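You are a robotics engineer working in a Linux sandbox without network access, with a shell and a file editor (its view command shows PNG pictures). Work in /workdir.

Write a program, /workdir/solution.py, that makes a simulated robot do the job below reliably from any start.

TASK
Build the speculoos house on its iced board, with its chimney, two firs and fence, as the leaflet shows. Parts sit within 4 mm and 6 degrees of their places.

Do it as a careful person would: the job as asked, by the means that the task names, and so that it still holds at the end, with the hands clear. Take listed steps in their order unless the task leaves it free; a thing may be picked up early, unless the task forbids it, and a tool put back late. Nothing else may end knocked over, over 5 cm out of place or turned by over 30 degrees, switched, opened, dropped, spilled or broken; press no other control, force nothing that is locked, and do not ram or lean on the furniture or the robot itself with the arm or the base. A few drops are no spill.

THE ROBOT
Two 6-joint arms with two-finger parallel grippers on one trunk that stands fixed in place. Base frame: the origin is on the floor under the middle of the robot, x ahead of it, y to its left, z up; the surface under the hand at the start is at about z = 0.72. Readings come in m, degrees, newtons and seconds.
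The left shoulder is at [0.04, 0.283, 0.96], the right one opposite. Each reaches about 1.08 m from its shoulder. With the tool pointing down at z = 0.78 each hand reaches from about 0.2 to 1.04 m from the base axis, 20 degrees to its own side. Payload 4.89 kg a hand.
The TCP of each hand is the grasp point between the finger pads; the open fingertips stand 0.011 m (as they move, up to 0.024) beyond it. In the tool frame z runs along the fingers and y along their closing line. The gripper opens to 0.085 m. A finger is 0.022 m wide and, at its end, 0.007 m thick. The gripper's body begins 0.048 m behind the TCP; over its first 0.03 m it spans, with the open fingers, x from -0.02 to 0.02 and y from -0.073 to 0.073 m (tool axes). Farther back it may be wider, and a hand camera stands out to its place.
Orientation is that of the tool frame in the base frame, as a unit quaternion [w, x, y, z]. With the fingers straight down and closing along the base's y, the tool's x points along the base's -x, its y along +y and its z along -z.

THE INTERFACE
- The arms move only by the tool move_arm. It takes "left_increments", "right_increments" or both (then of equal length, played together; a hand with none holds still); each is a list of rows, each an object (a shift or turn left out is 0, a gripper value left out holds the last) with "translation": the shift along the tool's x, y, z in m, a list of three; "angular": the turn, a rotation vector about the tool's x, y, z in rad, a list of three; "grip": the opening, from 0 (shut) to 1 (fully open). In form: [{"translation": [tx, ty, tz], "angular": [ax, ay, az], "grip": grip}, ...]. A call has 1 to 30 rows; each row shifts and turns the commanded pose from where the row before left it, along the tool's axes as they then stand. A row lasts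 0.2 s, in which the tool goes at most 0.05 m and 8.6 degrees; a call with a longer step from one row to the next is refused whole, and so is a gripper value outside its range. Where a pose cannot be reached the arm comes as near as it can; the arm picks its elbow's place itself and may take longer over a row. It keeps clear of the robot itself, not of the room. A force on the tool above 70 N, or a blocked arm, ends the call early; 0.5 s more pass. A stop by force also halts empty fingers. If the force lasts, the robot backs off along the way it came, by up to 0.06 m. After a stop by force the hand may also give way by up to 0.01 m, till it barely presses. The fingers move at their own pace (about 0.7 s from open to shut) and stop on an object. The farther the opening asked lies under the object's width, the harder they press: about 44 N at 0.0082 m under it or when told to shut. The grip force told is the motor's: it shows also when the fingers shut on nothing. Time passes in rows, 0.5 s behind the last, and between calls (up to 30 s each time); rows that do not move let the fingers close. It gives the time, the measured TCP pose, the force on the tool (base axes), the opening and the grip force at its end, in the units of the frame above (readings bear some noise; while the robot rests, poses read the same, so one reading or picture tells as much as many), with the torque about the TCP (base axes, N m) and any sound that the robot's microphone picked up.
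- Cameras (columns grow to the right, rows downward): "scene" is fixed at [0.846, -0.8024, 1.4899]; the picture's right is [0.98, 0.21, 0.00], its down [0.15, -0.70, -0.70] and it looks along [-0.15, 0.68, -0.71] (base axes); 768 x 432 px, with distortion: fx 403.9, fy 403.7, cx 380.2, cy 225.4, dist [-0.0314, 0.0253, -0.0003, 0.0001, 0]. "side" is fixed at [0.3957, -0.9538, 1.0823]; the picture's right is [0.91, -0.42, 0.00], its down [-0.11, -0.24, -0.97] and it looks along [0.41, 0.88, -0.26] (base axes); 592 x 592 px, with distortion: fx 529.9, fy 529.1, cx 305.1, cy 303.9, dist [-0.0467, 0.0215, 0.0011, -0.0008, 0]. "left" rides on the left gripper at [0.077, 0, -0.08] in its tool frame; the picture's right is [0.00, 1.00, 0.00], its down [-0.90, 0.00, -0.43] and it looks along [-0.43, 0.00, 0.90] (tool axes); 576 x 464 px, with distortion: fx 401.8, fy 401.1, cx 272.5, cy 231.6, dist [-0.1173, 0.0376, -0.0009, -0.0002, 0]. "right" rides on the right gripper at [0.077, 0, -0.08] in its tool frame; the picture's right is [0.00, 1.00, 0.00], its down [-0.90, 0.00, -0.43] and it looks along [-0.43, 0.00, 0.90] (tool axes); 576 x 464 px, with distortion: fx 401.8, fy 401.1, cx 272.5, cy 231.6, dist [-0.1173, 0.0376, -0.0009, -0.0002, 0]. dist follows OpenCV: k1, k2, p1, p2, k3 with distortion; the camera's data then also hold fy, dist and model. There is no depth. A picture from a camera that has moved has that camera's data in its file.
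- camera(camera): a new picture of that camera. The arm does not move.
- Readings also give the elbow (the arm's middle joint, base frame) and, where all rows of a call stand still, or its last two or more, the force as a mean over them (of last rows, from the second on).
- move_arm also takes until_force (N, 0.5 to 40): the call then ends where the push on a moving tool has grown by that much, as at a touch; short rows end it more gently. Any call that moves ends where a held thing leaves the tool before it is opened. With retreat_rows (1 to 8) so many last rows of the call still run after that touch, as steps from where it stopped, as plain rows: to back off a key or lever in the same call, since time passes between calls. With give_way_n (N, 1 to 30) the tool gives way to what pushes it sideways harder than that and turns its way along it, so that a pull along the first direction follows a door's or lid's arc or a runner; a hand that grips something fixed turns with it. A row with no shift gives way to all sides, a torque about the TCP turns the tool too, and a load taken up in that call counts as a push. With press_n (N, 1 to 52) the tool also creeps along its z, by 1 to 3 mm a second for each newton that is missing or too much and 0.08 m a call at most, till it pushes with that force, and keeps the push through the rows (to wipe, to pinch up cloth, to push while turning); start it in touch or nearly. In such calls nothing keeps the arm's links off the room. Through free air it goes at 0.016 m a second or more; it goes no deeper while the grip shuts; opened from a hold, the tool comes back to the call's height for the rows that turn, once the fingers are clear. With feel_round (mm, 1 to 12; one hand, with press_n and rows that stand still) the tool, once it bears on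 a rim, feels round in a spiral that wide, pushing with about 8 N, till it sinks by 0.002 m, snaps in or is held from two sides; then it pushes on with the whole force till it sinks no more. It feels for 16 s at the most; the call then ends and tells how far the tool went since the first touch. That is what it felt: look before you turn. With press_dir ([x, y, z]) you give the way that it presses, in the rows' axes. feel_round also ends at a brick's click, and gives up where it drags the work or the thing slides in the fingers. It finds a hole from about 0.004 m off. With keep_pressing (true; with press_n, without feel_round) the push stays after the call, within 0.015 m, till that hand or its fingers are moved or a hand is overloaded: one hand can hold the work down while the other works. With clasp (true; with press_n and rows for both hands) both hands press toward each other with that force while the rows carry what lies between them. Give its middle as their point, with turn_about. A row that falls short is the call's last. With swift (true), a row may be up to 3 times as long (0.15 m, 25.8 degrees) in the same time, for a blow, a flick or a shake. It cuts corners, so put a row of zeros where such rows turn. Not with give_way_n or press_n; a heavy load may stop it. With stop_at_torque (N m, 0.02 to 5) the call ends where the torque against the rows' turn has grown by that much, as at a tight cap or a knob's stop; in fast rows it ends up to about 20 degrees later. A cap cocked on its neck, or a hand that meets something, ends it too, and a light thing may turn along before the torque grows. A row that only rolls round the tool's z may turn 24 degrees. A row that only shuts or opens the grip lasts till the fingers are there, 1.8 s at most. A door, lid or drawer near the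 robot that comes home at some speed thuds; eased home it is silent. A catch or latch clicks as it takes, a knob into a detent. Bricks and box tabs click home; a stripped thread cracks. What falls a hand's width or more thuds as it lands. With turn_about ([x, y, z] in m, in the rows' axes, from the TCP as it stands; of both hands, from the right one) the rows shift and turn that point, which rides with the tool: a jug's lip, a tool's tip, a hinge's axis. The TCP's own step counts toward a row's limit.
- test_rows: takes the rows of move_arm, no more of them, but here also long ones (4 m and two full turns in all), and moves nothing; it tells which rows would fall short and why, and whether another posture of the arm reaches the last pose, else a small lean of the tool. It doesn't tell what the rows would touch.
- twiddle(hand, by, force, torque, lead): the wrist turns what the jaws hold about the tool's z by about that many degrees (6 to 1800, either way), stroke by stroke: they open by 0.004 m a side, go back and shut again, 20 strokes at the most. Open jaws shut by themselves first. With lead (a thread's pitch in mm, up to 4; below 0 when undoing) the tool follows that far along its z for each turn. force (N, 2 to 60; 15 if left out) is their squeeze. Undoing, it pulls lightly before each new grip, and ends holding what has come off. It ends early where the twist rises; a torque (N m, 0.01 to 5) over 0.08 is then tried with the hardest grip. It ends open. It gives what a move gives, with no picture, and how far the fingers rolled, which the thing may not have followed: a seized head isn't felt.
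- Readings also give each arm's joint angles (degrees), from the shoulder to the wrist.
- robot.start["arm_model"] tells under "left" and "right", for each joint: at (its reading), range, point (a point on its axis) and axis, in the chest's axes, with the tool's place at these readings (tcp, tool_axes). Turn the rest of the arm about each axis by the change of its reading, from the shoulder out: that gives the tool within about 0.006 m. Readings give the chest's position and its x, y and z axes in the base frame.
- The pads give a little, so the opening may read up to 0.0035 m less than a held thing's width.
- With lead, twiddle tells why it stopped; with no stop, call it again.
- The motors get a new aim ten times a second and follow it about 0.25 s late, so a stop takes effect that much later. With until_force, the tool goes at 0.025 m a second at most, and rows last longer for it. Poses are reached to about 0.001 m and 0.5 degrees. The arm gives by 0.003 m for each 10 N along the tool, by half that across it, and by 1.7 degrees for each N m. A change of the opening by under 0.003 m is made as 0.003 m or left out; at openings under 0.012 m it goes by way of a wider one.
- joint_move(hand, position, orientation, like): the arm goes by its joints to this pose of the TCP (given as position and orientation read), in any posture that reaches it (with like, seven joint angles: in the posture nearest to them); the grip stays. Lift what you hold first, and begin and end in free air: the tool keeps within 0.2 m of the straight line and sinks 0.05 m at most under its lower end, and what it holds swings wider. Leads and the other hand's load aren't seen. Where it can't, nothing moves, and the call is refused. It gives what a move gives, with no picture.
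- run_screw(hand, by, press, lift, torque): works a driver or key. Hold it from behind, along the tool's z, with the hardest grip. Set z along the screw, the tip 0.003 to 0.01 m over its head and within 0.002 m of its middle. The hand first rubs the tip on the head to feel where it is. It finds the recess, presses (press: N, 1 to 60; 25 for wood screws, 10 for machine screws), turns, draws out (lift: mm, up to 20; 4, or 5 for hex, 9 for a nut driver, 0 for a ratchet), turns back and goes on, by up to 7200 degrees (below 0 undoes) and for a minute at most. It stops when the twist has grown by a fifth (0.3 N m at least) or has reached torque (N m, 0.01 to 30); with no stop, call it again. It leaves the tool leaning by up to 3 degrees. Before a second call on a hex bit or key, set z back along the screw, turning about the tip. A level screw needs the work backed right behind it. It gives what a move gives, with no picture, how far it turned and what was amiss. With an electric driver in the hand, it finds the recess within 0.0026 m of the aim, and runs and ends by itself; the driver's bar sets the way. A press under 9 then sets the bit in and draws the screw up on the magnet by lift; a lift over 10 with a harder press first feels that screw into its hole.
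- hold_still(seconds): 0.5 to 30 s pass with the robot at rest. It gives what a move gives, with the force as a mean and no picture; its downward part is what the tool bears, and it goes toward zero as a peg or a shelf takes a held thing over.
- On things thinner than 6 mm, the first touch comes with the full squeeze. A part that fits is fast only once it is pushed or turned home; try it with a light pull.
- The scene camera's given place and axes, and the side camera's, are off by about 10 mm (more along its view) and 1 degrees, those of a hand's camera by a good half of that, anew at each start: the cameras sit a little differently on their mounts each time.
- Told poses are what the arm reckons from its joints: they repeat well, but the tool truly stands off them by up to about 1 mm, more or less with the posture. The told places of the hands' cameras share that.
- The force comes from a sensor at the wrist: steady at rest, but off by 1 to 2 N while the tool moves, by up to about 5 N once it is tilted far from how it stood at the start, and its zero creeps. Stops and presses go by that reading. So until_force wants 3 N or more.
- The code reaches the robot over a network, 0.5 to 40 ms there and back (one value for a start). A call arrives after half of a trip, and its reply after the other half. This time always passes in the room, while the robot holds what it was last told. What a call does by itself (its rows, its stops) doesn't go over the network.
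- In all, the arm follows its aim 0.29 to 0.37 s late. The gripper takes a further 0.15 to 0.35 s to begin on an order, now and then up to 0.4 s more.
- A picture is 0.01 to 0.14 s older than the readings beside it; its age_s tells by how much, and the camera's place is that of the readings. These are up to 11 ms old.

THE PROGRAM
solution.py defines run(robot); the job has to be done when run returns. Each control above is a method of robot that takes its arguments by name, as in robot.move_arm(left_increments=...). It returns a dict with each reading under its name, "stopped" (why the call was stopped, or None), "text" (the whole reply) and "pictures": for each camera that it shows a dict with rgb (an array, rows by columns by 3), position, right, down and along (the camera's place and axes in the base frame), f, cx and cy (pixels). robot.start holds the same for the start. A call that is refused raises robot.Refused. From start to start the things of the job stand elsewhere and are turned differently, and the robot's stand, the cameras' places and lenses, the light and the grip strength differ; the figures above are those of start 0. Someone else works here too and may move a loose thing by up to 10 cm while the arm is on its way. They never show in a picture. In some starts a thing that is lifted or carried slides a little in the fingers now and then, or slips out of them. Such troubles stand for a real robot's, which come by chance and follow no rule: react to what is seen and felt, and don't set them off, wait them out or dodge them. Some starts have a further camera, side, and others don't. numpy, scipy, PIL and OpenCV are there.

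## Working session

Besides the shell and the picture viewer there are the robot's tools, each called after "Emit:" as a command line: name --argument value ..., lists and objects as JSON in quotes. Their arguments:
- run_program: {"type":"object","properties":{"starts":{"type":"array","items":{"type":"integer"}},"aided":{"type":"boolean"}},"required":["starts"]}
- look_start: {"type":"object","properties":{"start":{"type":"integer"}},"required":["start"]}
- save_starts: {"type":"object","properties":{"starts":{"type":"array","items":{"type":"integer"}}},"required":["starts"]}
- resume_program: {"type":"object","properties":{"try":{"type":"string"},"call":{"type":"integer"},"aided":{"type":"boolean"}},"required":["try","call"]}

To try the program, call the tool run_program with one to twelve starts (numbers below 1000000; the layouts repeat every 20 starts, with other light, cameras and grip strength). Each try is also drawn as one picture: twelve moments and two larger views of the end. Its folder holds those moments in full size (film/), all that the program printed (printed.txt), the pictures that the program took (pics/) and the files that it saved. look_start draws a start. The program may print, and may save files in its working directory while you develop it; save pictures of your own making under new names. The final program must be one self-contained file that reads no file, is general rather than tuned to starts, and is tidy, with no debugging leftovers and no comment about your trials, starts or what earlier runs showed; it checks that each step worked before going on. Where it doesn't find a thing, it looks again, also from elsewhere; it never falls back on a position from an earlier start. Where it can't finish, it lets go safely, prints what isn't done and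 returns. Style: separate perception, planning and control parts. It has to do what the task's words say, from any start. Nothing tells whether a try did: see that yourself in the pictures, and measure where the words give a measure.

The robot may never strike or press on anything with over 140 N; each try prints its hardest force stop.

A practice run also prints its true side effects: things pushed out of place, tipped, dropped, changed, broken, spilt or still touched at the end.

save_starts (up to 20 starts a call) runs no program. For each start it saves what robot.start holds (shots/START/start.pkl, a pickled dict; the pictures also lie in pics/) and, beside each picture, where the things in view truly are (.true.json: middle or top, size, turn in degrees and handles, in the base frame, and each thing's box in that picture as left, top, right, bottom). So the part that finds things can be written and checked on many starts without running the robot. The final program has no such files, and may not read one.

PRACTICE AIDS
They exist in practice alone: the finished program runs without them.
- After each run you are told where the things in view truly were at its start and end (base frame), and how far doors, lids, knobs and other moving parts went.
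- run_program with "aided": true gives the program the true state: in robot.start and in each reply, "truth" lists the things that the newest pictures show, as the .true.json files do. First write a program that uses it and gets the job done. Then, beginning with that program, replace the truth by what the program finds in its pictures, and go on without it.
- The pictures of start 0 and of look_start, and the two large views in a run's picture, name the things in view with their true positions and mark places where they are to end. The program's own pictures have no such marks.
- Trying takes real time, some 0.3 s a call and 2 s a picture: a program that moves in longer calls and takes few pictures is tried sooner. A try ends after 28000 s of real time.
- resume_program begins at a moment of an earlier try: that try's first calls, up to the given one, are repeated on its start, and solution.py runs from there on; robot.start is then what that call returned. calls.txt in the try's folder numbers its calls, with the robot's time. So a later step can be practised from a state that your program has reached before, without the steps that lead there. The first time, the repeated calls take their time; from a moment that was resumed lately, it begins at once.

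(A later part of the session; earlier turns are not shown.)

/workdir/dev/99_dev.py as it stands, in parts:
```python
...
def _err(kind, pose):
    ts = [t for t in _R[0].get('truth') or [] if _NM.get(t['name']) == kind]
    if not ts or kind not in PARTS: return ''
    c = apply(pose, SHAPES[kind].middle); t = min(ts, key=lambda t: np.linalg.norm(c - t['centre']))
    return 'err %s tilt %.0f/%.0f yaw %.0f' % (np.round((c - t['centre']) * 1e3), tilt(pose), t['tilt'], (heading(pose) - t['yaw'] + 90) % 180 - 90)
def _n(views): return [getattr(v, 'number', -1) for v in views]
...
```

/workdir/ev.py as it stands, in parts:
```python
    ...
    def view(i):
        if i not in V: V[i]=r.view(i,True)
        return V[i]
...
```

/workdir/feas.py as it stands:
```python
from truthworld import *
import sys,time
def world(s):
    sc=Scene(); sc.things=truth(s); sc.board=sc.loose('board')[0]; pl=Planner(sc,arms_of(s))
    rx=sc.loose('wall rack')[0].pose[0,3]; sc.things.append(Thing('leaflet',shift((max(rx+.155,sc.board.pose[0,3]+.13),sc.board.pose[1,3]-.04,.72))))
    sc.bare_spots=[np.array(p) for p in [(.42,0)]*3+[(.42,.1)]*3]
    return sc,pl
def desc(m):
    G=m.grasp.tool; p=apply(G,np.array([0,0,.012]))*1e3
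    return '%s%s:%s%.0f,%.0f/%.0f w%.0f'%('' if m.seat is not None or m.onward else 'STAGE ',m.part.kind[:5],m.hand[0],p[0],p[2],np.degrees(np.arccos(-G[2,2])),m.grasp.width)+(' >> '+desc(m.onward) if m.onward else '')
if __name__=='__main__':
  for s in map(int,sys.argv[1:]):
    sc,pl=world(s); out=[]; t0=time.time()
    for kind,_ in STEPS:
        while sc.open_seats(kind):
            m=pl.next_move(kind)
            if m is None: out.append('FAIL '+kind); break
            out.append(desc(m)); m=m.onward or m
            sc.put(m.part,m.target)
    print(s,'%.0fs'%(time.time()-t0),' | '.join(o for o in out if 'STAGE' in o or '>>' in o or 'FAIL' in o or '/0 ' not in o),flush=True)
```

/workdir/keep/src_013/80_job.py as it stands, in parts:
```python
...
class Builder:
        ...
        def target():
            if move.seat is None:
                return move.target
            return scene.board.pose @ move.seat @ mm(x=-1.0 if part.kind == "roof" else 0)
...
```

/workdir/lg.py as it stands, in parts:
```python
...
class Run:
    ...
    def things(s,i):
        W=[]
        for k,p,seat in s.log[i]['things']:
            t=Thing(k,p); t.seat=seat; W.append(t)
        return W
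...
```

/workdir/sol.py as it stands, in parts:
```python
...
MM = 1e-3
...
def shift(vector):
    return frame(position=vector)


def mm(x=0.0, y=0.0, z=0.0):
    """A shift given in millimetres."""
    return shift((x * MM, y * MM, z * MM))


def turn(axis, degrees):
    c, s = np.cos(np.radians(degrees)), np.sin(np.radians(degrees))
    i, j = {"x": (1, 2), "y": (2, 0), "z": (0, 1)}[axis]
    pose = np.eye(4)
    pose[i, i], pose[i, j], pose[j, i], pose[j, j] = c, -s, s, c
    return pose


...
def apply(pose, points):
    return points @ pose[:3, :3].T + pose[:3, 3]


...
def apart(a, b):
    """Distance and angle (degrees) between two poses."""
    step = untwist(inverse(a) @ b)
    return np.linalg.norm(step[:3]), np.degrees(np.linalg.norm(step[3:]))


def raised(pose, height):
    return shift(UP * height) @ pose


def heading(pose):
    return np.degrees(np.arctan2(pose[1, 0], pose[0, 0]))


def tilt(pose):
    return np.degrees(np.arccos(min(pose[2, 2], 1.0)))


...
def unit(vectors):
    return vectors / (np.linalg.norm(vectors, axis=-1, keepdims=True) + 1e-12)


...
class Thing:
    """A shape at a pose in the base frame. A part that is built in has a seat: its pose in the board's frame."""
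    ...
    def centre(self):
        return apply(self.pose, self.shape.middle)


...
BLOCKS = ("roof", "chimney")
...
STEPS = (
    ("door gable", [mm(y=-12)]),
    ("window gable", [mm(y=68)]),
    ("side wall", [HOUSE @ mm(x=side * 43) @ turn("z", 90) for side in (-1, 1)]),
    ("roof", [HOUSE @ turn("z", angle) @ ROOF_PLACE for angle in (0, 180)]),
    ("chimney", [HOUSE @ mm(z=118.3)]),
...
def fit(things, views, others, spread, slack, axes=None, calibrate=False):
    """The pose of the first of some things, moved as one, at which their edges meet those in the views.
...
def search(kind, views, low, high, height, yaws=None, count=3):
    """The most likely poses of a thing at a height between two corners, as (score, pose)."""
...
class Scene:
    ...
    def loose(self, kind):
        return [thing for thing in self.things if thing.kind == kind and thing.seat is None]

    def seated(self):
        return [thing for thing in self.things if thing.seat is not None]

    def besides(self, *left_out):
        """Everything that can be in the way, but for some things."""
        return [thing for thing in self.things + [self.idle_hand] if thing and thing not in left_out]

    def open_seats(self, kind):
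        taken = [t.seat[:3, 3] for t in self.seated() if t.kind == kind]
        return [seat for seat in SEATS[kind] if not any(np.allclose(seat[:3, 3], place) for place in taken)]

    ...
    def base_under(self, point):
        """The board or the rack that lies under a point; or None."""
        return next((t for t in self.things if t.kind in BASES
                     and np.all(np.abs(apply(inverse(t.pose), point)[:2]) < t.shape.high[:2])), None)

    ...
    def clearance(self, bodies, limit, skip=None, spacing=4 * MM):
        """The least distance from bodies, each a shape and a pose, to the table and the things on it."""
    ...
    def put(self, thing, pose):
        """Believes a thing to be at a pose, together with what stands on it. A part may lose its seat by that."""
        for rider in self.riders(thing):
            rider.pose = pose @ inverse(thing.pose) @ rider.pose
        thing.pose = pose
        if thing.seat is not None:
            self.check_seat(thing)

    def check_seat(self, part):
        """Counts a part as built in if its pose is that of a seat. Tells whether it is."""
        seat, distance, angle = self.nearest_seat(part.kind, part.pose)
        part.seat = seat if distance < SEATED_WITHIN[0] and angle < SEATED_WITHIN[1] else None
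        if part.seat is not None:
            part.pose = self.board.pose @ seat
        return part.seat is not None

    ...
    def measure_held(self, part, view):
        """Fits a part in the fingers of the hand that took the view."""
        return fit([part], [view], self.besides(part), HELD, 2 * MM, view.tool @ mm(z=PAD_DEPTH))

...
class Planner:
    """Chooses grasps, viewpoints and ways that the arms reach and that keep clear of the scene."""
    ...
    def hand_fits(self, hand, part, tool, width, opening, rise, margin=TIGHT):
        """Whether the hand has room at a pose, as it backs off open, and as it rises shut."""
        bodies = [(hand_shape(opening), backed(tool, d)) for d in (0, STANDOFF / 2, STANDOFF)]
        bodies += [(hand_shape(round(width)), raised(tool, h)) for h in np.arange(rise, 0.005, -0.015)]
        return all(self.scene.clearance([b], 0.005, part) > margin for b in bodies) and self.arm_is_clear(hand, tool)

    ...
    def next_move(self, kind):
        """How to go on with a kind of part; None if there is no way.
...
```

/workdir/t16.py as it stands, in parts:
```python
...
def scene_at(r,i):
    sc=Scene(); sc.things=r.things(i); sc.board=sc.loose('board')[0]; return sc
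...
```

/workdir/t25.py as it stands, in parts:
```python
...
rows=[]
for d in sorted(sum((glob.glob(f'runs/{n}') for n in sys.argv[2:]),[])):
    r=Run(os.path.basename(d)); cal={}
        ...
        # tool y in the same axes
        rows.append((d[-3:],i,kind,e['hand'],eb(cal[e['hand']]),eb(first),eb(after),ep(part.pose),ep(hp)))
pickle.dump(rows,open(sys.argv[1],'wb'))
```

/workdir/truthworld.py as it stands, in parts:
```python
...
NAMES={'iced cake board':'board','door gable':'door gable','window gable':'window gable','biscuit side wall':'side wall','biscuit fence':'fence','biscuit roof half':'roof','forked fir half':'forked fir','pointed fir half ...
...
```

```bash
cd /workdir && sed -i "s|rows.append((d\[-3:\],i,kind,e\['hand'\],|rows.append((d[-3:],i,kind,(e['hand'],R.T@e['tool'][:2,0],-e['tool'][2,2],(B@seat)[:3,3],r.log[i-2]['tool'],e['tool']),|" t25.py && export OMP_NUM_THREADS=1; python3 t25.py /tmp/a.pk '014_start11*' '014_start10[5-8]' & python3 t25.py /tmp/b.pk '015_*'; wait; cat > t25c.py <<'EOF'
import pickle,numpy as np,collections
np.set_printoptions(suppress=True,precision=2,linewidth=200)
R=pickle.load(open('/tmp/a.pk','rb'))+pickle.load(open('/tmp/b.pk','rb'))
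D=collections.defaultdict(list); S=collections.defaultdict(list)
for s,i,k,(h,tx,dn,pos,t0,t1),cal,f,a,p0,p1 in R:
    tx=tx/np.linalg.norm(tx); M=np.array([tx,[-tx[1],tx[0]]])
    D[k].append(np.r_[M@a,M@p1,M@(a-p1)]); D['all '+h].append(D[k][-1])
    if k not in('roof','chimney'): S[s,h].append(D[k][-1][4])
for k,v in D.items(): v=np.array(v); print('%-13s'%k,len(v),'board',v[:,:2].mean(0),v[:,:2].std(0),'part',v[:,2:4].mean(0),v[:,2:4].std(0),'diff',v[:,4:].mean(0),v[:,4:].std(0))
for k,v in S.items(): print(k,'%.1f'%np.mean(v),np.round(v,1))
EOF
python3 t25c.py
```

```text
door gable    31 board [-0.1  -0.11] [0.88 0.79] part [ 0.17 -0.15] [0.77 0.82] diff [-0.27  0.04] [0.82 0.62]
all left      141 board [-0.12  0.03] [1.19 1.02] part [ 0.45 -0.01] [1.03 0.86] diff [-0.57  0.04] [1.18 0.68]
all right     174 board [ 0.27 -0.17] [0.91 0.86] part [ 0.13 -0.12] [0.77 0.69] diff [ 0.14 -0.05] [1.01 0.79]
side wall     43 board [0.2  0.43] [0.92 1.01] part [0.72 0.24] [0.94 0.96] diff [-0.52  0.19] [1.03 0.67]
roof          45 board [-0.   -0.16] [0.89 0.92] part [-0.01 -0.19] [0.83 0.62] diff [0.01 0.04] [0.97 1.05]
chimney       21 board [ 0.13 -0.34] [0.81 0.6 ] part [ 0.19 -0.17] [0.93 0.38] diff [-0.06 -0.17] [0.8 0.5]
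forked fir    44 board [ 0.31 -0.42] [0.65 0.86] part [ 0.19 -0.27] [0.76 0.67] diff [ 0.12 -0.15] [0.72 0.74]
pointed fir   49 board [0.38 0.12] [1.13 0.81] part [0.11 0.13] [0.61 0.7 ] diff [ 0.27 -0.01] [1.26 0.63]
fence         56 board [-0.05 -0.26] [1.37 1.07] part [ 0.53 -0.15] [0.97 0.76] diff [-0.58 -0.11] [1.38 0.77]
window gable  26 board [-0.25  0.02] [1.37 0.85] part [ 0.13 -0.07] [1.28 0.88] diff [-0.38  0.09] [1.46 0.51]
('105', 'left') -1.0 [ 0.3  0.1 -2.2 -2.1]
('105', 'right') -0.7 [-0.1 -0.7 -2.2 -1.8  0.3 -0.4 -0.2 -0.6]
('106', 'left') -0.5 [-0.6 -1.2  1.3  0.3 -3.   0.4]
('106', 'right') 0.7 [0.4 0.3 0.2 1.3 0.7 1.1 0.9]
('107', 'left') -1.3 [-2.3  0.1 -1.9 -1.3 -0.3 -2.  -1.7 -1.4]
('107', 'right') 0.7 [0.8 1.3 0.1 0.8]
('108', 'left') -0.3 [ 0.6 -0.9 -1.3 -0.3  0.5]
('108', 'right') 0.6 [0.3 0.8 0.2 1. ]
('110', 'left') -0.6 [-0.6 -0.2 -1.  -0.8 -0.1]
('110', 'right') -0.2 [-0.2 -0.9  0.4]
('111', 'left') -0.9 [-0.3 -1.7  0.6 -1.4 -1.7]
('111', 'right') 0.5 [ 0.9 -0.2 -0.2 -0.2  2.1]
('112', 'left') -0.1 [-0.2 -1.2  1.3  0.6  0.2 -1.4]
('112', 'right') -0.2 [ 4.1  0.8 -1.  -0.2 -1.3 -4.3 -0.4 -0.   1. ]
('113', 'left') -2.0 [-1.6 -1.2 -1.7 -1.9 -2.4 -2.6 -2.5]
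('113', 'right') 0.4 [ 0.3  0.4 -0.   0.5  0.6  1.4 -0.1]
('116', 'left') 0.9 [ 1.6  0.3 -0.4 -0.   1.   1.8  1.8  1. ]
('116', 'right') -0.4 [-1.   0.8 -2.4  1. ]
('117', 'left') 0.3 [ 0.3 -1.6  1.8  0.6]
('117', 'right') -0.3 [ 1.2 -1.1 -1.1 -1.2  0.2 -0. ]
('118', 'left') -0.1 [-0.1  0.2 -0.8  0.2]
('118', 'right') 0.8 [-0.2 -0.2  1.   2.5]
('120', 'left') -0.4 [-0.2 -0.5 -2.2 -1.6  1.1  1.1]
('120', 'right') 0.3 [ 0.3  0.3  1.4 -0.9]
('121', 'left') -0.6 [-0.2 -0.7  0.5 -0.9 -0.8 -2.  -0.1]
('121', 'right') 0.4 [-0.2  0.5  0.8]
('122', 'left') -1.6 [-1.9 -0.5 -2.1 -2.3 -2.   0.4 -3.6 -1.7 -0.5]
('122', 'right') 0.5 [-0.3 -0.5  1.1  1.8]
('123', 'left') 0.0 [-0.1  1.1 -0.9  0.8 -0.9]
('123', 'right') -0.7 [-1.3 -0.9 -1.5  1. ]
('124', 'left') -0.0 [-0.1  0.3 -1.5 -1.3  0.2  2.5]
('124', 'right') 0.9 [1.1 1.3 0.4 0.7]
('129', 'left') -1.1 [-0.6 -2.6 -1.9  0.2 -0.8 -1.9 -0.3]
('129', 'right') 1.2 [0.9 1.3 1.2 1.7]
('134', 'left') -1.2 [-1.2 -1.2 -1.6 -0.3 -2.1 -1.1]
('134', 'right') 0.3 [-0.7  0.2  0.9  0.1  1. ]
('135', 'left') -0.8 [-0.3  0.4 -0.2 -1.3 -1.6 -1.8]
('135', 'right') 0.6 [0.9 0.1 0.1 1.4]
('136', 'left') 0.1 [ 0.7  0.8 -0.9 -0.1  1.2 -1.3]
('136', 'right') 0.2 [ 0.7  0.8 -0.6 -0.2]
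('137', 'left') 0.2 [ 0.4  1.   0.5 -1.3]
('137', 'right') 0.4 [ 0.2 -0.1 -0.3  1.7  2.2 -1.   0.5]
('138', 'left') -0.4 [-0.2  0.3 -1.2  0.9 -1.3 -0.9]
('138', 'right') 0.3 [-0.3 -0.3  1.2  0.7]
('139', 'left') -1.1 [-1.9 -2.5 -0.2 -0.2 -0.4 -2.8  0.1]
('139', 'right') 0.4 [-0.3  0.8  0.1  1. ]
```

```bash
cd /workdir && cat > t26.py <<'EOF'
# pointed fir at hover: aim by the board, or by the forked fir as measured
from t16 import *
rows=[]
for d in sorted(sum((glob.glob(f'runs/{n}') for n in sys.argv[1:]),[])):
    r=Run(os.path.basename(d))
    for i,e in enumerate(r.log[:-1]):
        if not e['held'] or e['held'][0]!='pointed fir' or not r.log[i-1]['held'] or r.log[i-1]['hand']!=e['hand'] or r.log[i+1]['held']: continue
        kind,hold=e['held']; sc=scene_at(r,i)
        part=min(sc.loose(kind),key=lambda t:apart(t.pose,e['tool']@hold)[0])
        after=[t for t in r.things(i+1) if t.kind=='board'][0].pose; sc.put(sc.board,after)
        fk=min((t for t in sc.seated() if t.kind=='forked fir'),key=lambda t:np.linalg.norm(t.centre-part.centre))
        near=lambda k,c:min((np.array(t['centre']) for t in e['truth'] if NAMES.get(t['name'])==k),key=lambda p:np.linalg.norm(p-c))
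        tp,tf=near(kind,part.centre),near('forked fir',fk.centre)
        if abs(tp[2]-part.centre[2])>.0035 or np.linalg.norm((tp-tf)[:2])>.01: continue
        v=r.view(i); h=sc.measure_held(part,v); hp=h.pose if h.is_convincing else part.pose; part.pose=hp
        f=fit([fk],[v],sc.besides(fk),(2,2,0.5,0.03,0.02,0.5),3*MM)
        tx=unit(e['tool'][:2,0]); M=np.array([tx,[-tx[1],tx[0]]])*1e3
        ep=M@(part.centre-tp)[:2]; a=M@(fk.centre-tf)[:2]-ep; b=M@(apply(f.pose,fk.shape.middle)-tf)[:2]-ep
        rows.append(np.r_[a,b]); print(d[-3:],i,a,b,f[1:],flush=True)
rows=np.array(rows); print('rms',np.sqrt((rows**2).mean(0)).round(2).tolist(),'max',np.abs(rows).max(0))
EOF
export OMP_NUM_THREADS=1; python3 t26.py '014_*' > /tmp/a.txt 2>&1 & python3 t26.py '015_*' > /tmp/b.txt 2>&1; wait; paste /tmp/a.txt /tmp/b.txt | sed 's/np.int64//g'; grep -h tries runs/015_*/trace.txt | grep -E "tries [0-9]" | sed 's/.*tries //; s/ grip.*//' | tr ' ' '\n' | python3 -c "
import sys,numpy as np
v=np.array([float(x) for x in sys.stdin]); print(len(v),np.histogram(v,[0,1,2,3,3.5,4,5,6,8,12,50])[0])"
```

```text
104 99 [2.7 0.2] [3.3 0.1] (90, (148))	120 73 [ 0.4 -0.5] [0.  0.1] (131, (170))
104 105 [ 2.1 -0. ] [1.6 0.1] (128, (180))	120 79 [-0.8 -1.6] [-0.4 -0.7] (119, (162))
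105 102 [-1.1 -0.3] [-1.4 -0.2] (128, (176))	121 78 [-0.6  0.4] [-0.9 -0.4] (268, (336))
105 108 [-1.  -0.3] [-0.6 -0.1] (102, (162))	121 84 [ 1. -0.] [0.9 0. ] (122, (170))
105 122 [-0.5  1. ] [0. 1.] (101, (162))	122 81 [ 1.1 -0.1] [ 1.  -0.1] (128, (174))
106 93 [ 0.1 -1.7] [ 0.4 -1.4] (95, (155))	122 87 [ 1.8 -0.1] [1.3 0.1] (135, (182))
106 99 [-0.2 -0.9] [-0.1 -0.7] (114, (168))	122 100 [0.5 0.4] [-0.6  0.6] (245, (318))
107 80 [0.1 0.6] [-0.2  0.1] (249, (326))	123 80 [0.6 0.4] [-0.2  0.5] (159, (210))
107 86 [ 0.8 -1.1] [ 0.9 -0.2] (243, (316))	123 86 [0.  0.3] [-0.2  0.1] (159, (217))
108 77 [-0.   0.9] [0.3 0.7] (91, (154))	124 73 [0.1 0.1] [ 0.3 -0.3] (122, (173))
108 83 [0.2 1.1] [0.5 1.3] (118, (165))	124 79 [ 0.  -1.6] [ 0.2 -0.6] (123, (168))
110 74 [-0.1  1. ] [-0.5  0.2] (128, (183))	129 81 [ 1.5 -0.3] [ 0.6 -0.6] (257, (323))
110 80 [-0.4  0.8] [-0.4  0.6] (125, (177))	129 87 [0.3 0.2] [0.2 0.2] (114, (162))
111 81 [-0.1  0.3] [-0.2 -0.8] (268, (347))	134 96 [-1.2  0.6] [-1.  -0.2] (140, (195))
111 87 [ 1.  -0.2] [ 0.9 -0.3] (202, (267))	134 102 [0.4 0.2] [0.6 0.1] (153, (203))
112 88 [-2.2  1.7] [-2.1  0.8] (149, (200))	135 73 [0.4 0.8] [0.2 0. ] (112, (169))
112 94 [-4.5 -0.8] [-0.8 -0.9] (125, (173))	135 79 [0.8 0.1] [ 0.8 -0.3] (126, (169))
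112 101 [-0.6 -0.4] [-0.5 -0.6] (142, (197))	136 77 [ 0.6 -0.7] [ 0.5 -0.6] (273, (334))
113 94 [ 1.2 -0.3] [ 0.4 -0.2] (160, (205))	136 83 [-0.5  0. ] [-0.5 -0.2] (120, (180))
113 100 [0.8 0.4] [0.9 0.3] (132, (186))	137 74 [0.8 1.1] [0.9 0.1] (262, (339))
116 73 [-0.4  0.3] [-0.6  0.4] (237, (331))	137 80 [2.2 0.3] [2.  0.5] (148, (202))
116 79 [-0.2  0.6] [ 0.7 -0.1] (94, (166))	138 75 [-0.4 -0.7] [-0.3 -0.9] (124, (178))
117 74 [-0.3  0.7] [-1.2 -0.2] (255, (331))	138 81 [ 1.3 -0.7] [ 1.3 -0.7] (117, (171))
117 80 [0.4 0.6] [0.3 0.4] (124, (172))	139 80 [-0.4  0.8] [-0.6  0.6] (142, (190))
118 82 [0.5 0.1] [0.7 0.2] (135, (178))	139 86 [0.5 0.3] [0.6 0.2] (144, (188))
118 88 [ 0.9 -1.6] [ 1.4 -1.6] (115, (166))	rms [0.91, 0.66, 0.78, 0.43] max [2.2 1.6 2.  0.9]
rms [1.31, 0.84, 1.07, 0.67] max [4.5 1.7 3.3 1.6]	
280 [27 39 55 28 29 53 35  7  0  7]
```

```bash
cd /workdir && for n in 014 015; do python3 - $n <<'EOF'
import sys,glob,re,numpy as np
for d in sorted(glob.glob(f'runs/{sys.argv[1]}_*')):
    out=[];on=False
    for l in open(d+'/trace.txt'):
        if ' TAKE ' in l: on='pointed' in l; out+=['| x%s'%re.search(r'spot \[(.*?)\]',l)[1].split()[0]]*on; first=None
        if not on: continue
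        if ' grip ' in l: out.append('%dN'%float(l.split()[-2]))
        if 'TRUE in hand' in l:
            v=np.array(re.search(r'\[(.*?)\]',l)[1].split(),float)
            if first is None: first=v
            else: out.append('(z%.0f r%.0f)'%(v[2]-first[2],v[3]-first[3]))
        if ' felt ' in l: out.append('h%.0f'%(float(re.search(r'off \[(.*?)\]',l)[1].split()[2])-3))
        if 'SETBACK' in l: out.append('!')
    print(d[-3:],*out,end='\n')
EOF
done
```

```text
104 | x18. 9N h-1 | x18. 40N h1 ! | x-3. ! | x-3. ! | x-3. ! | x18. ! | x3. ! | x18. ! | x18. ! | x18. ! | x18. ! ! ! ! ! ! ! ! ! ! ! ! ! ! ! ! ! ! ! | x18. ! !
105 | x18. 10N h10 | x18. 8N (z2 r3) (z-4 r13) h24 h23 h24 (z-4 r15) h24 h23 ! | x18. 32N h-0
106 | x18. 39N (z-0 r0) h1 | x18. 40N h-0
107 | x20. 23N h1 | x18. 25N h0
108 | x18. 10N h2 | x18. 33N h-0
110 | x-18. 6N h2 | x-18. 12N h2
111 | x-18. 21N h2 | x18. 22N h10
112 | x18. 6N h2 | x18. 10N (z-3 r7) h35 (z-4 r11) h33 h28 h28 h28 ! | x18. 10N h-0
113 | x-18. 41N h2 | x-18. 10N h0
116 | x20. 29N h-0 | x-18. 30N h1
117 | x-18. 7N h1 | x18. 24N h1
118 | x-18. 9N h1 | x-18. 39N h0
120 | x18. 4N h1 | x-18. 6N h1
121 | x20. 4N (z1 r-0) h3 | x-18. 4N (z0 r0) h1
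122 | x-18. 6N h2 | x-18. 3N (z-2 r4) (z-26 r43) (z-25 r61) h-2 ! | x10. 4N | x-18. 7N h3
123 | x-18. 3N h1 | x-18. 5N h1
124 | x18. 6N h-1 | x18. 4N h1
129 | x18. 5N h1 | x-18. 3N h-0
134 | x18. 4N h1 | x18. 5N h1
135 | x18. 4N (z-3 r0) h-2 | x18. 5N h1
136 | x20. 3N h1 | x-18. 6N h2
137 | x-18. 5N h1 | x18. 5N h0
138 | x-18. 3N h-0 | x-18. 3N h-1
139 | x-18. 5N h2 | x-18. 4N h-0
```

```bash
cd /workdir && cat feas2.py; cat truthworld.py | head -50; grep -h -A3 "left the tool" runs/01[345]_*/trace.txt | grep -E "TAKE|found|slipped|fell" | cut -c1-150 | head -20
```

```text
from feas import *
import collections
C=collections.Counter()
def count(name,key):
    f=getattr(Planner,name)
    def g(self,*a,**k):
        r=f(self,*a,**k); C[name,key(r,*a)]+=1; return r
    setattr(Planner,name,g)
count('meeting',lambda r,*a:r is not None); count('carries',lambda r,h,p,g,*a:(h,g.width,r is not None)); count('stands',lambda r,h,p,c,t,o,n:(h,n,len(r)))
for s in map(int,sys.argv[1:]):
    sc,pl=world(s); rng=np.random.default_rng(s)
    for kind,_ in STEPS:
        first=True
        while sc.open_seats(kind):
            m=pl.next_move(kind); m=m.onward or m; part=m.part; home=part.pose
            for trial in range(2 if first and kind!='roof' else 0):
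                for _ in range(200):
                    c=home[:3,3]+(m.target[:3,3]-home[:3,3])*rng.uniform(0,1)+rng.normal(size=3)*.06
                    R=turn('z',rng.uniform(0,360))@(turn('x',90) if kind!='chimney' or trial else [turn('y',90),turn('y',180)][s%2])
                    b=sc.base_under(c); c[2]=(b.pose[2,3] if b else .72)
                    P=R@shift(-part.shape.middle); P=shift(c-UP*apply(P,part.shape.corners)[:,2].min())@P
                    if sc.clearance([(part.shape,raised(P,.004))],.01,part)>.003: break
                else: continue
                part.pose=P; others=[t for t in sc.loose(kind) if t is not part]
                for o in others: o.seat=mm(z=999)
                C.clear(); t0=time.time(); r=pl.next_move(kind)
                print(s,kind,np.round(c,2),'%.0fs'%(time.time()-t0),desc(r) if r else ('FAIL',dict(C)),flush=True)
                for o in others: o.seat=None
                part.pose=home
            first=False
            sc.put(m.part,m.target)
import json,glob,pickle
import sol
from sol import *
NAMES={'iced cake board':'board','door gable':'door gable','window gable':'window gable','biscuit side wall':'side wall','biscuit fence':'fence','biscuit roof half':'roof','forked fir half':'forked fir','pointed fir half':'pointed fir','biscuit chimney':'chimney','biscuit wall rack':'wall rack','biscuit roof rack':'roof rack'}
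def tpose(t):
    k=NAMES[t['name']]; c=t['centre']
    z={'board':.732,'wall rack':.729,'roof rack':.729}.get(k,t['foot_top_z'][0])
    return shift((c[0],c[1],z))@turn('z',t['yaw'])
def truth(s):
    T={}
    for f in glob.glob(f'/workdir/shots/{s%20}/pics/*.true.json'):
        for t in json.load(open(f))['things']: T[(t['name'],tuple(t['centre']))]=t
    W=[Thing(NAMES[t['name']],tpose(t)) for t in T.values() if t['name'] in NAMES]
    ks=[t.kind for t in W]
    for rack,k in(('wall rack','side wall'),('roof rack','forked fir')):
        if rack not in ks:
            p=min([t for t in W if t.kind==k],key=lambda t:t.pose[0,3]); sl=[x for x in RACK_SLOTS[rack] if x[0]==k][0]
            W.append(Thing(rack,p.pose@mm(-sl[1],-sl[2])))
    return W
d=pickle.load(open('/workdir/shots/0/start.pkl','rb'))
def arms_of(s):
    d=pickle.load(open(f'/workdir/shots/{s%20}/start.pkl','rb'))
    return {h:Arm(d['arm_model'][h],np.array(d['chest position'])) for h in HANDS}
 508.4 SETBACK LOST the window gable fell
 248.5 SETBACK LOST the side wall fell
 550.5 SETBACK Setback the chimney slipped out of the fingers
 565.4 NOTE found # chimney [59, 60, 61] [ 440.7 -126.9  727. ] y153.4 t[-0.5 89.4]  err [-0.  2. -4.] tilt 90/90 yaw 0
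 396.3 SETBACK Setback the side wall slipped out of the fingers
 411.9 NOTE found # side wall [43, 44, 45] [694.8 168.2 748.1] y88.7 t[-0.5 89.4]  err [-1.  0.  2.] tilt 90/90 yaw 1
 678.6 SETBACK Setback the roof slipped out of the fingers
 694.1 NOTE found # roof [68, 69, 70] [ 766.5 -489.7  728.4] y4.4 t[0. 0.]  err [ 1.  0. -0.] tilt 0/0 yaw 0
 166.9 TAKE door gable left [725.3 189.8 744.4] y-91.1 t[ 0.  -0.2] spot [  0.   0. 100.] lean 0 w7
 696.4 SETBACK Setback the chimney slipped out of the fingers
 711.8 NOTE unfound # chimney [66, 67, 68] [ 541.3 -371.5  698. ] y-40.7 t[ 0.2 -0.3]  err [ 78. -76. -11.] tilt 0/90 yaw 26
 736.6 NOTE found # chimney [69, 70, 71] [ 461.4 -298.1  764.9] y-66.5 t[ -2.5 -17.2]  err [ 4.  0. 13.] tilt 163/90 yaw 0
```

```bash
cd /workdir && cat feas.py; sed -i 's/sc.put(m.part,m.target)/sc.put(m.part,m.target); sc.check_seat(m.part)/' feas2.py feas.py; export OMP_NUM_THREADS=1; timeout 500 python3 feas2.py 0 3 8 > /tmp/a.txt 2>&1 & timeout 500 python3 feas2.py 14 17 2 > /tmp/b.txt 2>&1; wait; cat /tmp/a.txt /tmp/b.txt | wc -l; grep -h FAIL /tmp/a.txt /tmp/b.txt | cut -c1-260
```

```text
from truthworld import *
import sys,time
def world(s):
    sc=Scene(); sc.things=truth(s); sc.board=sc.loose('board')[0]; pl=Planner(sc,arms_of(s))
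    rx=sc.loose('wall rack')[0].pose[0,3]; sc.things.append(Thing('leaflet',shift((max(rx+.155,sc.board.pose[0,3]+.13),sc.board.pose[1,3]-.04,.72))))
    sc.bare_spots=[np.array(p) for p in [(.42,0)]*3+[(.42,.1)]*3]
    return sc,pl
def desc(m):
    G=m.grasp.tool; p=apply(G,np.array([0,0,.012]))*1e3
    return '%s%s:%s%.0f,%.0f/%.0f w%.0f'%('' if m.seat is not None or m.onward else 'STAGE ',m.part.kind[:5],m.hand[0],p[0],p[2],np.degrees(np.arccos(-G[2,2])),m.grasp.width)+(' >> '+desc(m.onward) if m.onward else '')
if __name__=='__main__':
  for s in map(int,sys.argv[1:]):
    sc,pl=world(s); out=[]; t0=time.time()
    for kind,_ in STEPS:
        while sc.open_seats(kind):
            m=pl.next_move(kind)
            if m is None: out.append('FAIL '+kind); break
            out.append(desc(m)); m=m.onward or m
            sc.put(m.part,m.target)
    print(s,'%.0fs'%(time.time()-t0),' | '.join(o for o in out if 'STAGE' in o or '>>' in o or 'FAIL' in o or '/0 ' not in o),flush=True)
74
0 door gable [1.01 0.24 0.72] 1s ('FAIL', {('carries', ('left', 7.0, True)): 2, ('stands', ('left', 14, 0)): 2, ('stands', ('right', 0, 0)): 2, ('stands', ('right', 14, 0)): 2, ('stands', ('left', 0, 0)): 2})
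0 door gable [0.99 0.21 0.72] 1s ('FAIL', {('carries', ('left', 7.0, True)): 2, ('stands', ('left', 14, 0)): 2, ('stands', ('right', 0, 0)): 2, ('stands', ('right', 14, 0)): 2, ('stands', ('left', 0, 0)): 2})
0 forked fir [ 0.79 -0.34  0.73] 1s ('FAIL', {('carries', ('right', 7.0, True)): 2, ('stands', ('left', 14, 0)): 2, ('stands', ('right', 0, 0)): 2, ('stands', ('right', 14, 0)): 2, ('stands', ('left', 0, 0)): 2})
0 fence [0.73 0.09 0.73] 5s ('FAIL', {('carries', ('left', 7.0, True)): 2, ('stands', ('left', 14, 2)): 2, ('stands', ('right', 60, 60)): 2, ('stands', ('right', 14, 0)): 2, ('stands', ('left', 0, 0)): 2, ('meeting', False): 240})
8 door gable [0.76 0.05 0.73] 1s ('FAIL', {('carries', ('left', 7.0, True)): 2, ('stands', ('left', 14, 0)): 2, ('stands', ('right', 0, 0)): 2, ('stands', ('right', 14, 0)): 2, ('stands', ('left', 0, 0)): 2})
8 pointed fir [ 0.77 -0.25  0.73] 5s ('FAIL', {('carries', ('right', 7.0, True)): 2, ('stands', ('left', 14, 0)): 2, ('stands', ('right', 0, 0)): 2, ('stands', ('right', 14, 1)): 2, ('stands', ('left', 60, 60)): 1, ('meeting', False): 106, ('stands', ('left', 
8 pointed fir [ 0.77 -0.21  0.73] 2s ('FAIL', {('carries', ('right', 7.0, True)): 2, ('stands', ('left', 14, 0)): 2, ('stands', ('right', 0, 0)): 2, ('stands', ('right', 14, 0)): 2, ('stands', ('left', 0, 0)): 2})
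14 side wall [ 0.38 -0.11  0.72] 2s ('FAIL', {('carries', ('left', 7.0, True)): 2, ('stands', ('left', 14, 0)): 2, ('stands', ('right', 0, 0)): 2, ('stands', ('right', 14, 0)): 2, ('stands', ('left', 0, 0)): 2})
14 forked fir [ 0.49 -0.28  0.72] 1s ('FAIL', {('carries', ('right', 7.0, True)): 2, ('stands', ('left', 14, 0)): 2, ('stands', ('right', 0, 0)): 2, ('stands', ('right', 14, 0)): 2, ('stands', ('left', 0, 0)): 2})
14 fence [ 0.49 -0.08  0.73] 4s ('FAIL', {('carries', ('left', 7.0, True)): 2, ('stands', ('left', 14, 0)): 2, ('stands', ('right', 0, 0)): 2, ('stands', ('right', 14, 0)): 2, ('stands', ('left', 0, 0)): 2})
17 door gable [1.07 0.2  0.72] 1s ('FAIL', {('carries', ('left', 7.0, True)): 2, ('stands', ('left', 14, 0)): 2, ('stands', ('right', 0, 0)): 2, ('stands', ('right', 14, 0)): 2, ('stands', ('left', 0, 0)): 2})
17 window gable [1.03 0.2  0.72] 0s ('FAIL', {('carries', ('left', 7.0, True)): 2, ('stands', ('left', 14, 0)): 2, ('stands', ('right', 0, 0)): 2, ('stands', ('right', 14, 0)): 2, ('stands', ('left', 0, 0)): 2})
17 chimney [ 0.8  -0.21  0.73] 6s ('FAIL', {('carries', ('right', 22, True)): 16, ('stands', ('left', 14, 4)): 2, ('stands', ('right', 60, 60)): 2, ('stands', ('right', 14, 14)): 2, ('stands', ('left', 60, 60)): 2, ('meeting', False): 2160})
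2 chimney [ 0.7  -0.12  0.73] 7s ('FAIL', {('carries', ('left', 22, True)): 14, ('carries', ('right', 22, True)): 2, ('stands', ('left', 14, 0)): 2, ('stands', ('right', 0, 0)): 2, ('stands', ('right', 14, 2)): 2, ('stands', ('left', 60, 60)): 2, ('meeting', F
2 pointed fir [ 0.68 -0.15  0.73] 8s ('FAIL', {('carries', ('right', 7.0, True)): 2, ('stands', ('left', 14, 4)): 2, ('stands', ('right', 60, 60)): 2, ('stands', ('right', 14, 3)): 2, ('stands', ('left', 60, 60)): 2, ('meeting', False): 840})
```

```bash
cd /workdir && cat > feas3.py <<'EOF'
# planning for fallen plates, with a rough model of falling: drop upright, topple till touch
from feas import *
import collections,pickle
C=collections.Counter()
def count(name,key):
    f=getattr(Planner,name)
    def g(self,*a,**k):
        r=f(self,*a,**k); C[name[:4],key(r,*a)]+=1; return r
    setattr(Planner,name,g)
count('meeting',lambda r,*a:r is not None); count('carries',lambda r,h,p,g,*a:(h[0],r is not None)); count('stands',lambda r,h,p,c,t,o,n:(h[0],n,len(r)))
def fall(sc,part,home,target,rng):
    gap=lambda P:sc.clearance([(part.shape,P)],.01,part,.004)
    t=max(0,rng.uniform(-.7,.8)); c=home[:3,3]+(target[:3,3]-home[:3,3])*t+rng.normal(size=3)*.012; c[2]=.9
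    P=shift(c)@turn('z',heading(home)+rng.normal()*(8+40*t))
    while gap(P)>.001: P=raised(P,-max(gap(P)-.0005,.0005))
    if P[2,3]>.75: return None
    s=rng.choice([-1,1]); a=0
    at=lambda a:raised(P,.001)@mm(y=-s*3.5)@turn('x',s*a)@mm(y=s*3.5)
    while a<110 and gap(at(a+2))>.0002: a+=2
    return at(a) if a>10 else None
if __name__=='__main__':
  for s in map(int,sys.argv[1:]):
    sc,pl=world(s); rng=np.random.default_rng(s)
    for kind,_ in STEPS:
        while sc.open_seats(kind):
            m=pl.next_move(kind); m=m.onward or m; part=m.part; home=part.pose
            for trial in range(0 if kind in BLOCKS else 2):
                P=next((P for _ in range(30) for P in [fall(sc,part,home,m.target,rng)] if P is not None),None)
                if P is None: continue
                part.pose=P; others=[t for t in sc.loose(kind) if t is not part]
                for o in others: o.seat=mm(z=999)
                C.clear(); t0=time.time(); r=pl.next_move(kind); b=sc.base_under(part.centre)
                print(s,kind,np.round(part.centre,3),'tilt %.0f'%tilt(P),b and b.kind,'%.0fs'%(time.time()-t0),desc(r) if r else 'FAIL '+' '.join('%s%s:%d'%(k[0],''.join(map(str,k[1])) if type(k[1])==tuple else k[1],v) for k,v in C.items()),flush=True)
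                if not r: pickle.dump([(t.kind,t.pose,t.seat,t is part) for t in sc.things],open('/tmp/fail_%d_%s_%d%d.pk'%(s,kind.replace(' ',''),len(sc.open_seats(kind)),trial),'wb'))
                for o in others: o.seat=None
                part.pose=home
            sc.put(m.part,m.target); sc.check_seat(m.part)
EOF
export OMP_NUM_THREADS=1; timeout 550 python3 feas3.py 0 3 8 11 > /tmp/a.txt 2>&1 & timeout 550 python3 feas3.py 14 17 2 5 > /tmp/b.txt 2>&1; wait; cat /tmp/a.txt /tmp/b.txt | wc -l; grep -c ">>" /tmp/a.txt /tmp/b.txt; grep -h FAIL /tmp/a.txt /tmp/b.txt | cut -c1-170
```

```text
160
/tmp/a.txt:53
/tmp/b.txt:62
0 door gable [0.835 0.256 0.785] tilt 32 wall rack 1s FAIL carrlTrue:2 stanl140:2 stanr00:2 stanr140:2 stanl00:2
0 side wall [0.723 0.271 0.748] tilt 90 wall rack 2s FAIL carrlTrue:4 stanl140:2 stanr00:2 stanr140:2 stanl00:2
3 door gable [0.733 0.353 0.783] tilt 36 wall rack 2s FAIL carrlTrue:2 stanl140:2 stanr00:2 stanr140:2 stanl00:2
3 side wall [0.603 0.335 0.765] tilt 64 wall rack 3s FAIL carrlTrue:2 stanl140:2 stanr00:2 stanr140:2 stanl00:2
3 side wall [0.594 0.353 0.768] tilt 58 wall rack 6s FAIL carrlTrue:2 stanl142:2 stanr6060:2 stanr142:2 stanl6060:2 meetFalse:480
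8 side wall [0.592 0.191 0.765] tilt 64 wall rack 3s FAIL carrlTrue:2 stanl140:2 stanr00:2 stanr140:2 stanl00:2
8 forked fir [ 0.682 -0.222  0.745] tilt 78 board 1s FAIL carrrTrue:2 stanl140:2 stanr00:2 stanr140:2 stanl00:2
11 door gable [0.852 0.237 0.792] tilt 12 wall rack 1s FAIL carrlTrue:2 stanl140:2 stanr00:2 stanr140:2 stanl00:2
11 window gable [0.819 0.223 0.784] tilt 54 wall rack 2s FAIL carrlTrue:2 stanl148:2 stanr6060:1 stanr140:2 stanl00:2 meetFalse:480 stanr600:1
11 side wall [0.735 0.027 0.749] tilt 72 board 2s FAIL carrlTrue:2 stanl140:2 stanr00:2 stanr140:2 stanl00:2
11 forked fir [ 0.797 -0.263  0.738] tilt 84 None 1s FAIL carrrTrue:2 stanl140:2 stanr00:2 stanr140:2 stanl00:2
11 pointed fir [ 0.825 -0.301  0.749] tilt 70 roof rack 3s FAIL carrrTrue:4 stanl140:2 stanr00:2 stanr142:2 stanl6028:1 meetFalse:56 stanl600:1
17 door gable [0.895 0.189 0.802] tilt 26 wall rack 1s FAIL carrlTrue:2 stanl140:2 stanr00:2 stanr140:2 stanl00:2
17 side wall [0.774 0.177 0.764] tilt 36 wall rack 2s FAIL carrlTrue:2 stanl140:2 stanr00:2 stanr140:2 stanl00:2
17 forked fir [ 0.789 -0.308  0.748] tilt 90 roof rack 1s FAIL carrrTrue:4 stanl140:2 stanr00:2 stanr1414:2 stanl600:2
5 pointed fir [ 0.698 -0.329  0.74 ] tilt 82 roof rack 7s FAIL carrrTrue:2 stanl142:2 stanr6060:2 stanr143:2 stanl6060:1 meetFalse:540 stanl6040:1
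```

```bash
cd /workdir && cat > feas4.py <<'EOF'
# replays saved planning failures
from feas import *
import pickle,os
def load(f):
    s=int(f.split('_')[1]); sc,pl=world(s); sc.things=[]
    for k,p,seat,me in pickle.load(open(f,'rb')):
        t=Thing(k,p); t.seat=seat; sc.things.append(t)
        if me: part=t
    sc.board=sc.loose('board')[0]; return sc,pl,part
if __name__=='__main__':
  for f in sorted(glob.glob('/tmp/fail_*.pk'))[int(sys.argv[1])::2]:
    sc,pl,part=load(f); out=[]
    for t in sc.things:
        if t.seat is not None and t.seat[2,3]>.5: t.seat=None
    for margin,extra in ((-.5,11),(-2,8)):
        Planner.hand_fits.__defaults__=(margin*MM,); sol.approach_opening=lambda w:round(min(w+extra,85))
        others=[t for t in sc.loose(part.kind) if t is not part]
        for o in others: o.seat=mm(z=999)
        r=pl.next_move(part.kind); out.append(desc(r) if r else 'FAIL')
        for o in others: o.seat=None
        if r: break
    print(f[10:-3],'tilt %.0f'%tilt(part.pose),out,flush=True)
EOF
export OMP_NUM_THREADS=1; timeout 550 python3 feas4.py 0 > /tmp/a.txt 2>&1 & timeout 550 python3 feas4.py 1 > /tmp/b.txt 2>&1; wait; cat /tmp/a.txt /tmp/b.txt
```

```text
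0_doorgable_11 tilt 32 ['FAIL', 'FAIL']
11_doorgable_10 tilt 12 ['FAIL', 'door :l-47,23/60 w7 >> door :r0,100/10 w7']
11_pointedfir_11 tilt 70 ['FAIL', 'FAIL']
11_windowgable_11 tilt 54 ['windo:r64,57/42 w7 >> windo:l0,100/30 w7']
17_forkedfir_10 tilt 90 ['FAIL', 'FAIL']
3_doorgable_10 tilt 36 ['door :l64,57/42 w7 >> STAGE door :r-25,85/40 w7']
3_sidewall_21 tilt 58 ['side :r0,58/0 w7']
8_forkedfir_21 tilt 78 ['forke:r0,0/90 w31 >> forke:l0,56/0 w7']
0_sidewall_10 tilt 90 ['FAIL', 'FAIL']
11_forkedfir_20 tilt 84 ['FAIL', 'forke:r0,-1/65 w31 >> forke:l0,56/20 w7']
11_sidewall_21 tilt 72 ['FAIL', 'side :l-56,38/90 w77 >> side :r14,58/0 w7']
17_doorgable_11 tilt 26 ['FAIL', 'FAIL']
17_sidewall_21 tilt 36 ['FAIL', 'side :l-43,41/60 w7 >> side :r0,58/10 w7']
3_sidewall_20 tilt 64 ['FAIL', 'STAGE side :r-14,58/20 w7']
5_pointedfir_20 tilt 82 ['point:r0,-1/65 w31 >> STAGE point:l-18,46/40 w7']
8_sidewall_20 tilt 64 ['FAIL', 'side :l0,58/0 w7']
```

```bash
cd /workdir
grep -h SETBACK runs/014_*/trace.txt | sed 's/.*SETBACK //' | sort | uniq -c | sort -rn; grep -n -B3 -m3 "no clear way" runs/014_start104/trace.txt | cut -c1-170; awk 'length>120{print FILENAME": "FNR": "length}' src/*.py
```

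```text
     19 Setback the right hand was stopped: stopped in row 1 (left hand): the arm was blocked (arm near the other arm); the commanded pose is now the measured one
     10 Setback the fence does not sit right
      9 Setback the pointed fir was not where it had been
      6 Setback the door gable does not sit right
      4 Setback the window gable does not sit right
      2 Setback the side wall did not go in
      2 Setback the pointed fir did not go in
      2 Setback the fence was not where it had been
      1 Setback the side wall slipped out of the fingers
      1 Setback the roof slipped out of the fingers
      1 Setback the pointed fir does not sit right
      1 Setback the fence did not go in
      1 Setback the door gable did not come free
      1 Setback the chimney slipped out of the fingers
      1 Setback no hand can bring the chimney to its place
      1 STUCK the pointed fir could not be built in
src/10_geometry.py: 174: 121
src/10_geometry.py: 200: 121
src/20_kit.py: 106: 121
src/20_kit.py: 139: 122
src/35_fit.py: 34: 121
src/35_fit.py: 65: 123
src/40_search.py: 14: 123
src/40_search.py: 21: 124
src/40_search.py: 90: 123
src/40_search.py: 132: 121
src/40_search.py: 143: 122
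src/40_search.py: 157: 123
src/45_scene.py: 104: 123
src/45_scene.py: 185: 125
src/50_arm.py: 8: 121
src/60_plan.py: 342: 121
src/80_job.py: 208: 122
```

```bash
cd /workdir && grep -n -B8 -m1 "arm near the other" runs/014_start104/trace.txt | cut -c1-200; python3 - <<'EOF'
from lg import *
np.set_printoptions(suppress=True,precision=2)
r=Run('014_start104')
for e in r.log[-14:]: print(e['time'],e['hand'],e['tool'][:3,3],e['tool'][:3,2],e['idle'][0][:3,3],e['idle'][0][:3,2])
EOF
grep -h -B6 -A8 "no hand can" runs/014_*/trace.txt | cut -c1-170
```

```text
351-1714.9    MISSED pose by [-40.3 -75.9 207.9] [0. 0. 0.]
352-1739.7 NOTE unfound # pointed fir [198, 199] [166.4 160.6 719.5] y107.3 t[-10.4  19.8]  err [-398.   82.  -16.] tilt 23/0 yaw -70
353-1754.2 NOTE unfound # pointed fir [200, 201] [166.4 160.6 719.5] y107.3 t[-10.4  19.8]  err [-398.   82.  -16.] tilt 23/0 yaw -70
354-1754.2 SETBACK Setback the pointed fir was not where it had been
355-1760.8 TAKE pointed fir right [166.4 160.6 719.5] y107.3 t[-10.4  19.8] spot [18.  0. 52.] lean 0 w7
356-1776.9    short ['right hand out of reach, approached as far as the arm can: row 2 (row 2: the arm would meet the other arm; short by 0.031 m and 0.0 degrees)']
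357-1777.9    MISSED pose by [  3.5 -96.3 -34.5] [0.1 0.2 0.1]
358-1778.9    measure pointed fir [202, 203] [ 7.8  0.8 -2.7] [ 6.  -6.6 -3.7] 54/377 err [-397.   85.  -21.] tilt 26/0 yaw -76
359:1781.5    stop stopped in row 1 (left hand): the arm was blocked (arm near the other arm); the commanded pose is now the measured one
1774.8 right [0.27 0.23 0.82] [-0.27 -0.27 -0.92] [0.42 0.5  1.12] [ 0.   -0.01 -1.  ]
1778.9 right [0.23 0.23 0.87] [-0.27 -0.27 -0.92] [0.42 0.5  1.12] [ 0.   -0.01 -1.  ]
1817.6 right [0.27 0.23 0.82] [-0.28 -0.26 -0.92] [0.42 0.5  1.12] [ 0.   -0.01 -1.  ]
1821.6 right [0.23 0.23 0.87] [-0.28 -0.26 -0.92] [0.42 0.5  1.12] [ 0.   -0.01 -1.  ]
1828.2 right [0.23 0.23 0.88] [-0.28 -0.26 -0.92] [0.42 0.5  1.12] [ 0.   -0.01 -1.  ]
1832.9 right [0.23 0.23 0.88] [-0.28 -0.26 -0.92] [0.42 0.5  1.12] [ 0.   -0.01 -1.  ]
1837.5 right [0.23 0.23 0.89] [-0.28 -0.26 -0.92] [0.42 0.5  1.12] [ 0.   -0.01 -1.  ]
1843.0 right [0.23 0.23 0.89] [-0.28 -0.26 -0.92] [0.42 0.5  1.12] [ 0.   -0.01 -1.  ]
1847.7 right [0.23 0.23 0.89] [-0.28 -0.26 -0.92] [0.42 0.5  1.12] [ 0.   -0.01 -1.  ]
1852.4 right [0.23 0.23 0.89] [-0.28 -0.26 -0.92] [0.42 0.5  1.12] [ 0.   -0.01 -1.  ]
1871.7 left [0.24 0.18 0.93] [-0.38  0.07 -0.92] [ 0.42 -0.5   1.12] [ 0.   -0.01 -1.  ]
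1876.9 left [0.24 0.16 0.93] [-0.38 -0.07 -0.92] [ 0.42 -0.5   1.12] [ 0.   -0.01 -1.  ]
1886.3 left [0.26 0.22 1.11] [-0.38  0.07 -0.92] [ 0.42 -0.5   1.12] [ 0.   -0.01 -1.  ]
1893.6 left [0.26 0.13 1.11] [-0.38 -0.08 -0.92] [ 0.42 -0.5   1.12] [ 0.   -0.01 -1.  ]
 565.4 INSPECT
 586.1    measure board [62, 63, 64] [-0.6  0.3  0.8] [-0.   0.   0.1] 105/105 
 586.1    review [62, 63, 64] missed [] seated 6
 614.2 NOTE unfound # chimney [65, 66, 67] [ 440.7 -126.9  727. ] y153.4 t[-0.5 89.4]  err [-0.  2. -4.] tilt 90/90 yaw 0
 632.9 NOTE unfound # chimney [68, 69, 70] [ 440.7 -126.9  727. ] y153.4 t[-0.5 89.4]  err [-0.  2. -4.] tilt 90/90 yaw 0
 660.0 NOTE found # chimney [71, 72, 73] [ 441.7 -128.3  731.3] y153.6 t[-0.3 89.7]  err [1. 0. 0.] tilt 90/90 yaw 1
 660.0 SETBACK Setback no hand can bring the chimney to its place
 686.9 TAKE chimney right [ 441.7 -128.3  731.3] y153.6 t[-0.3 89.7] spot [0. 1. 8.] lean 90 w36
 699.6    measure chimney [74, 75] [ 1.1 -0.9 -1.4] [-0.1 -0.7  0. ] 344/413 err [-1. -1. -1.] tilt 90/90 yaw -0
 703.8    measure chimney [76] [-0.3 -0.2  0.4] [0.4 0.5 0.3] 201/220 err [-1. -0. -1.] tilt 90/90 yaw 0
 703.8    measure chimney [74, 75, 76] [-0.2  0.1  0. ] [0.3 0.4 0.2] 544/627 err [-1. -1. -1.] tilt 90/90 yaw 0
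 711.3    grip True 35.2 mm 13.3 N
 712.3    TRUE in hand chimney [-1.1 -1.1 -0.7 -0.3]
 712.3 NOTE handover # [500.  -15.6 914.4] y180.0 t[ 0. 45.]
 718.5 TAKE chimney left [499.3 -15.5 913.5] y179.8 t[-0.1 45.1] spot [ 0.  0. 32.] lean 0 w22
```

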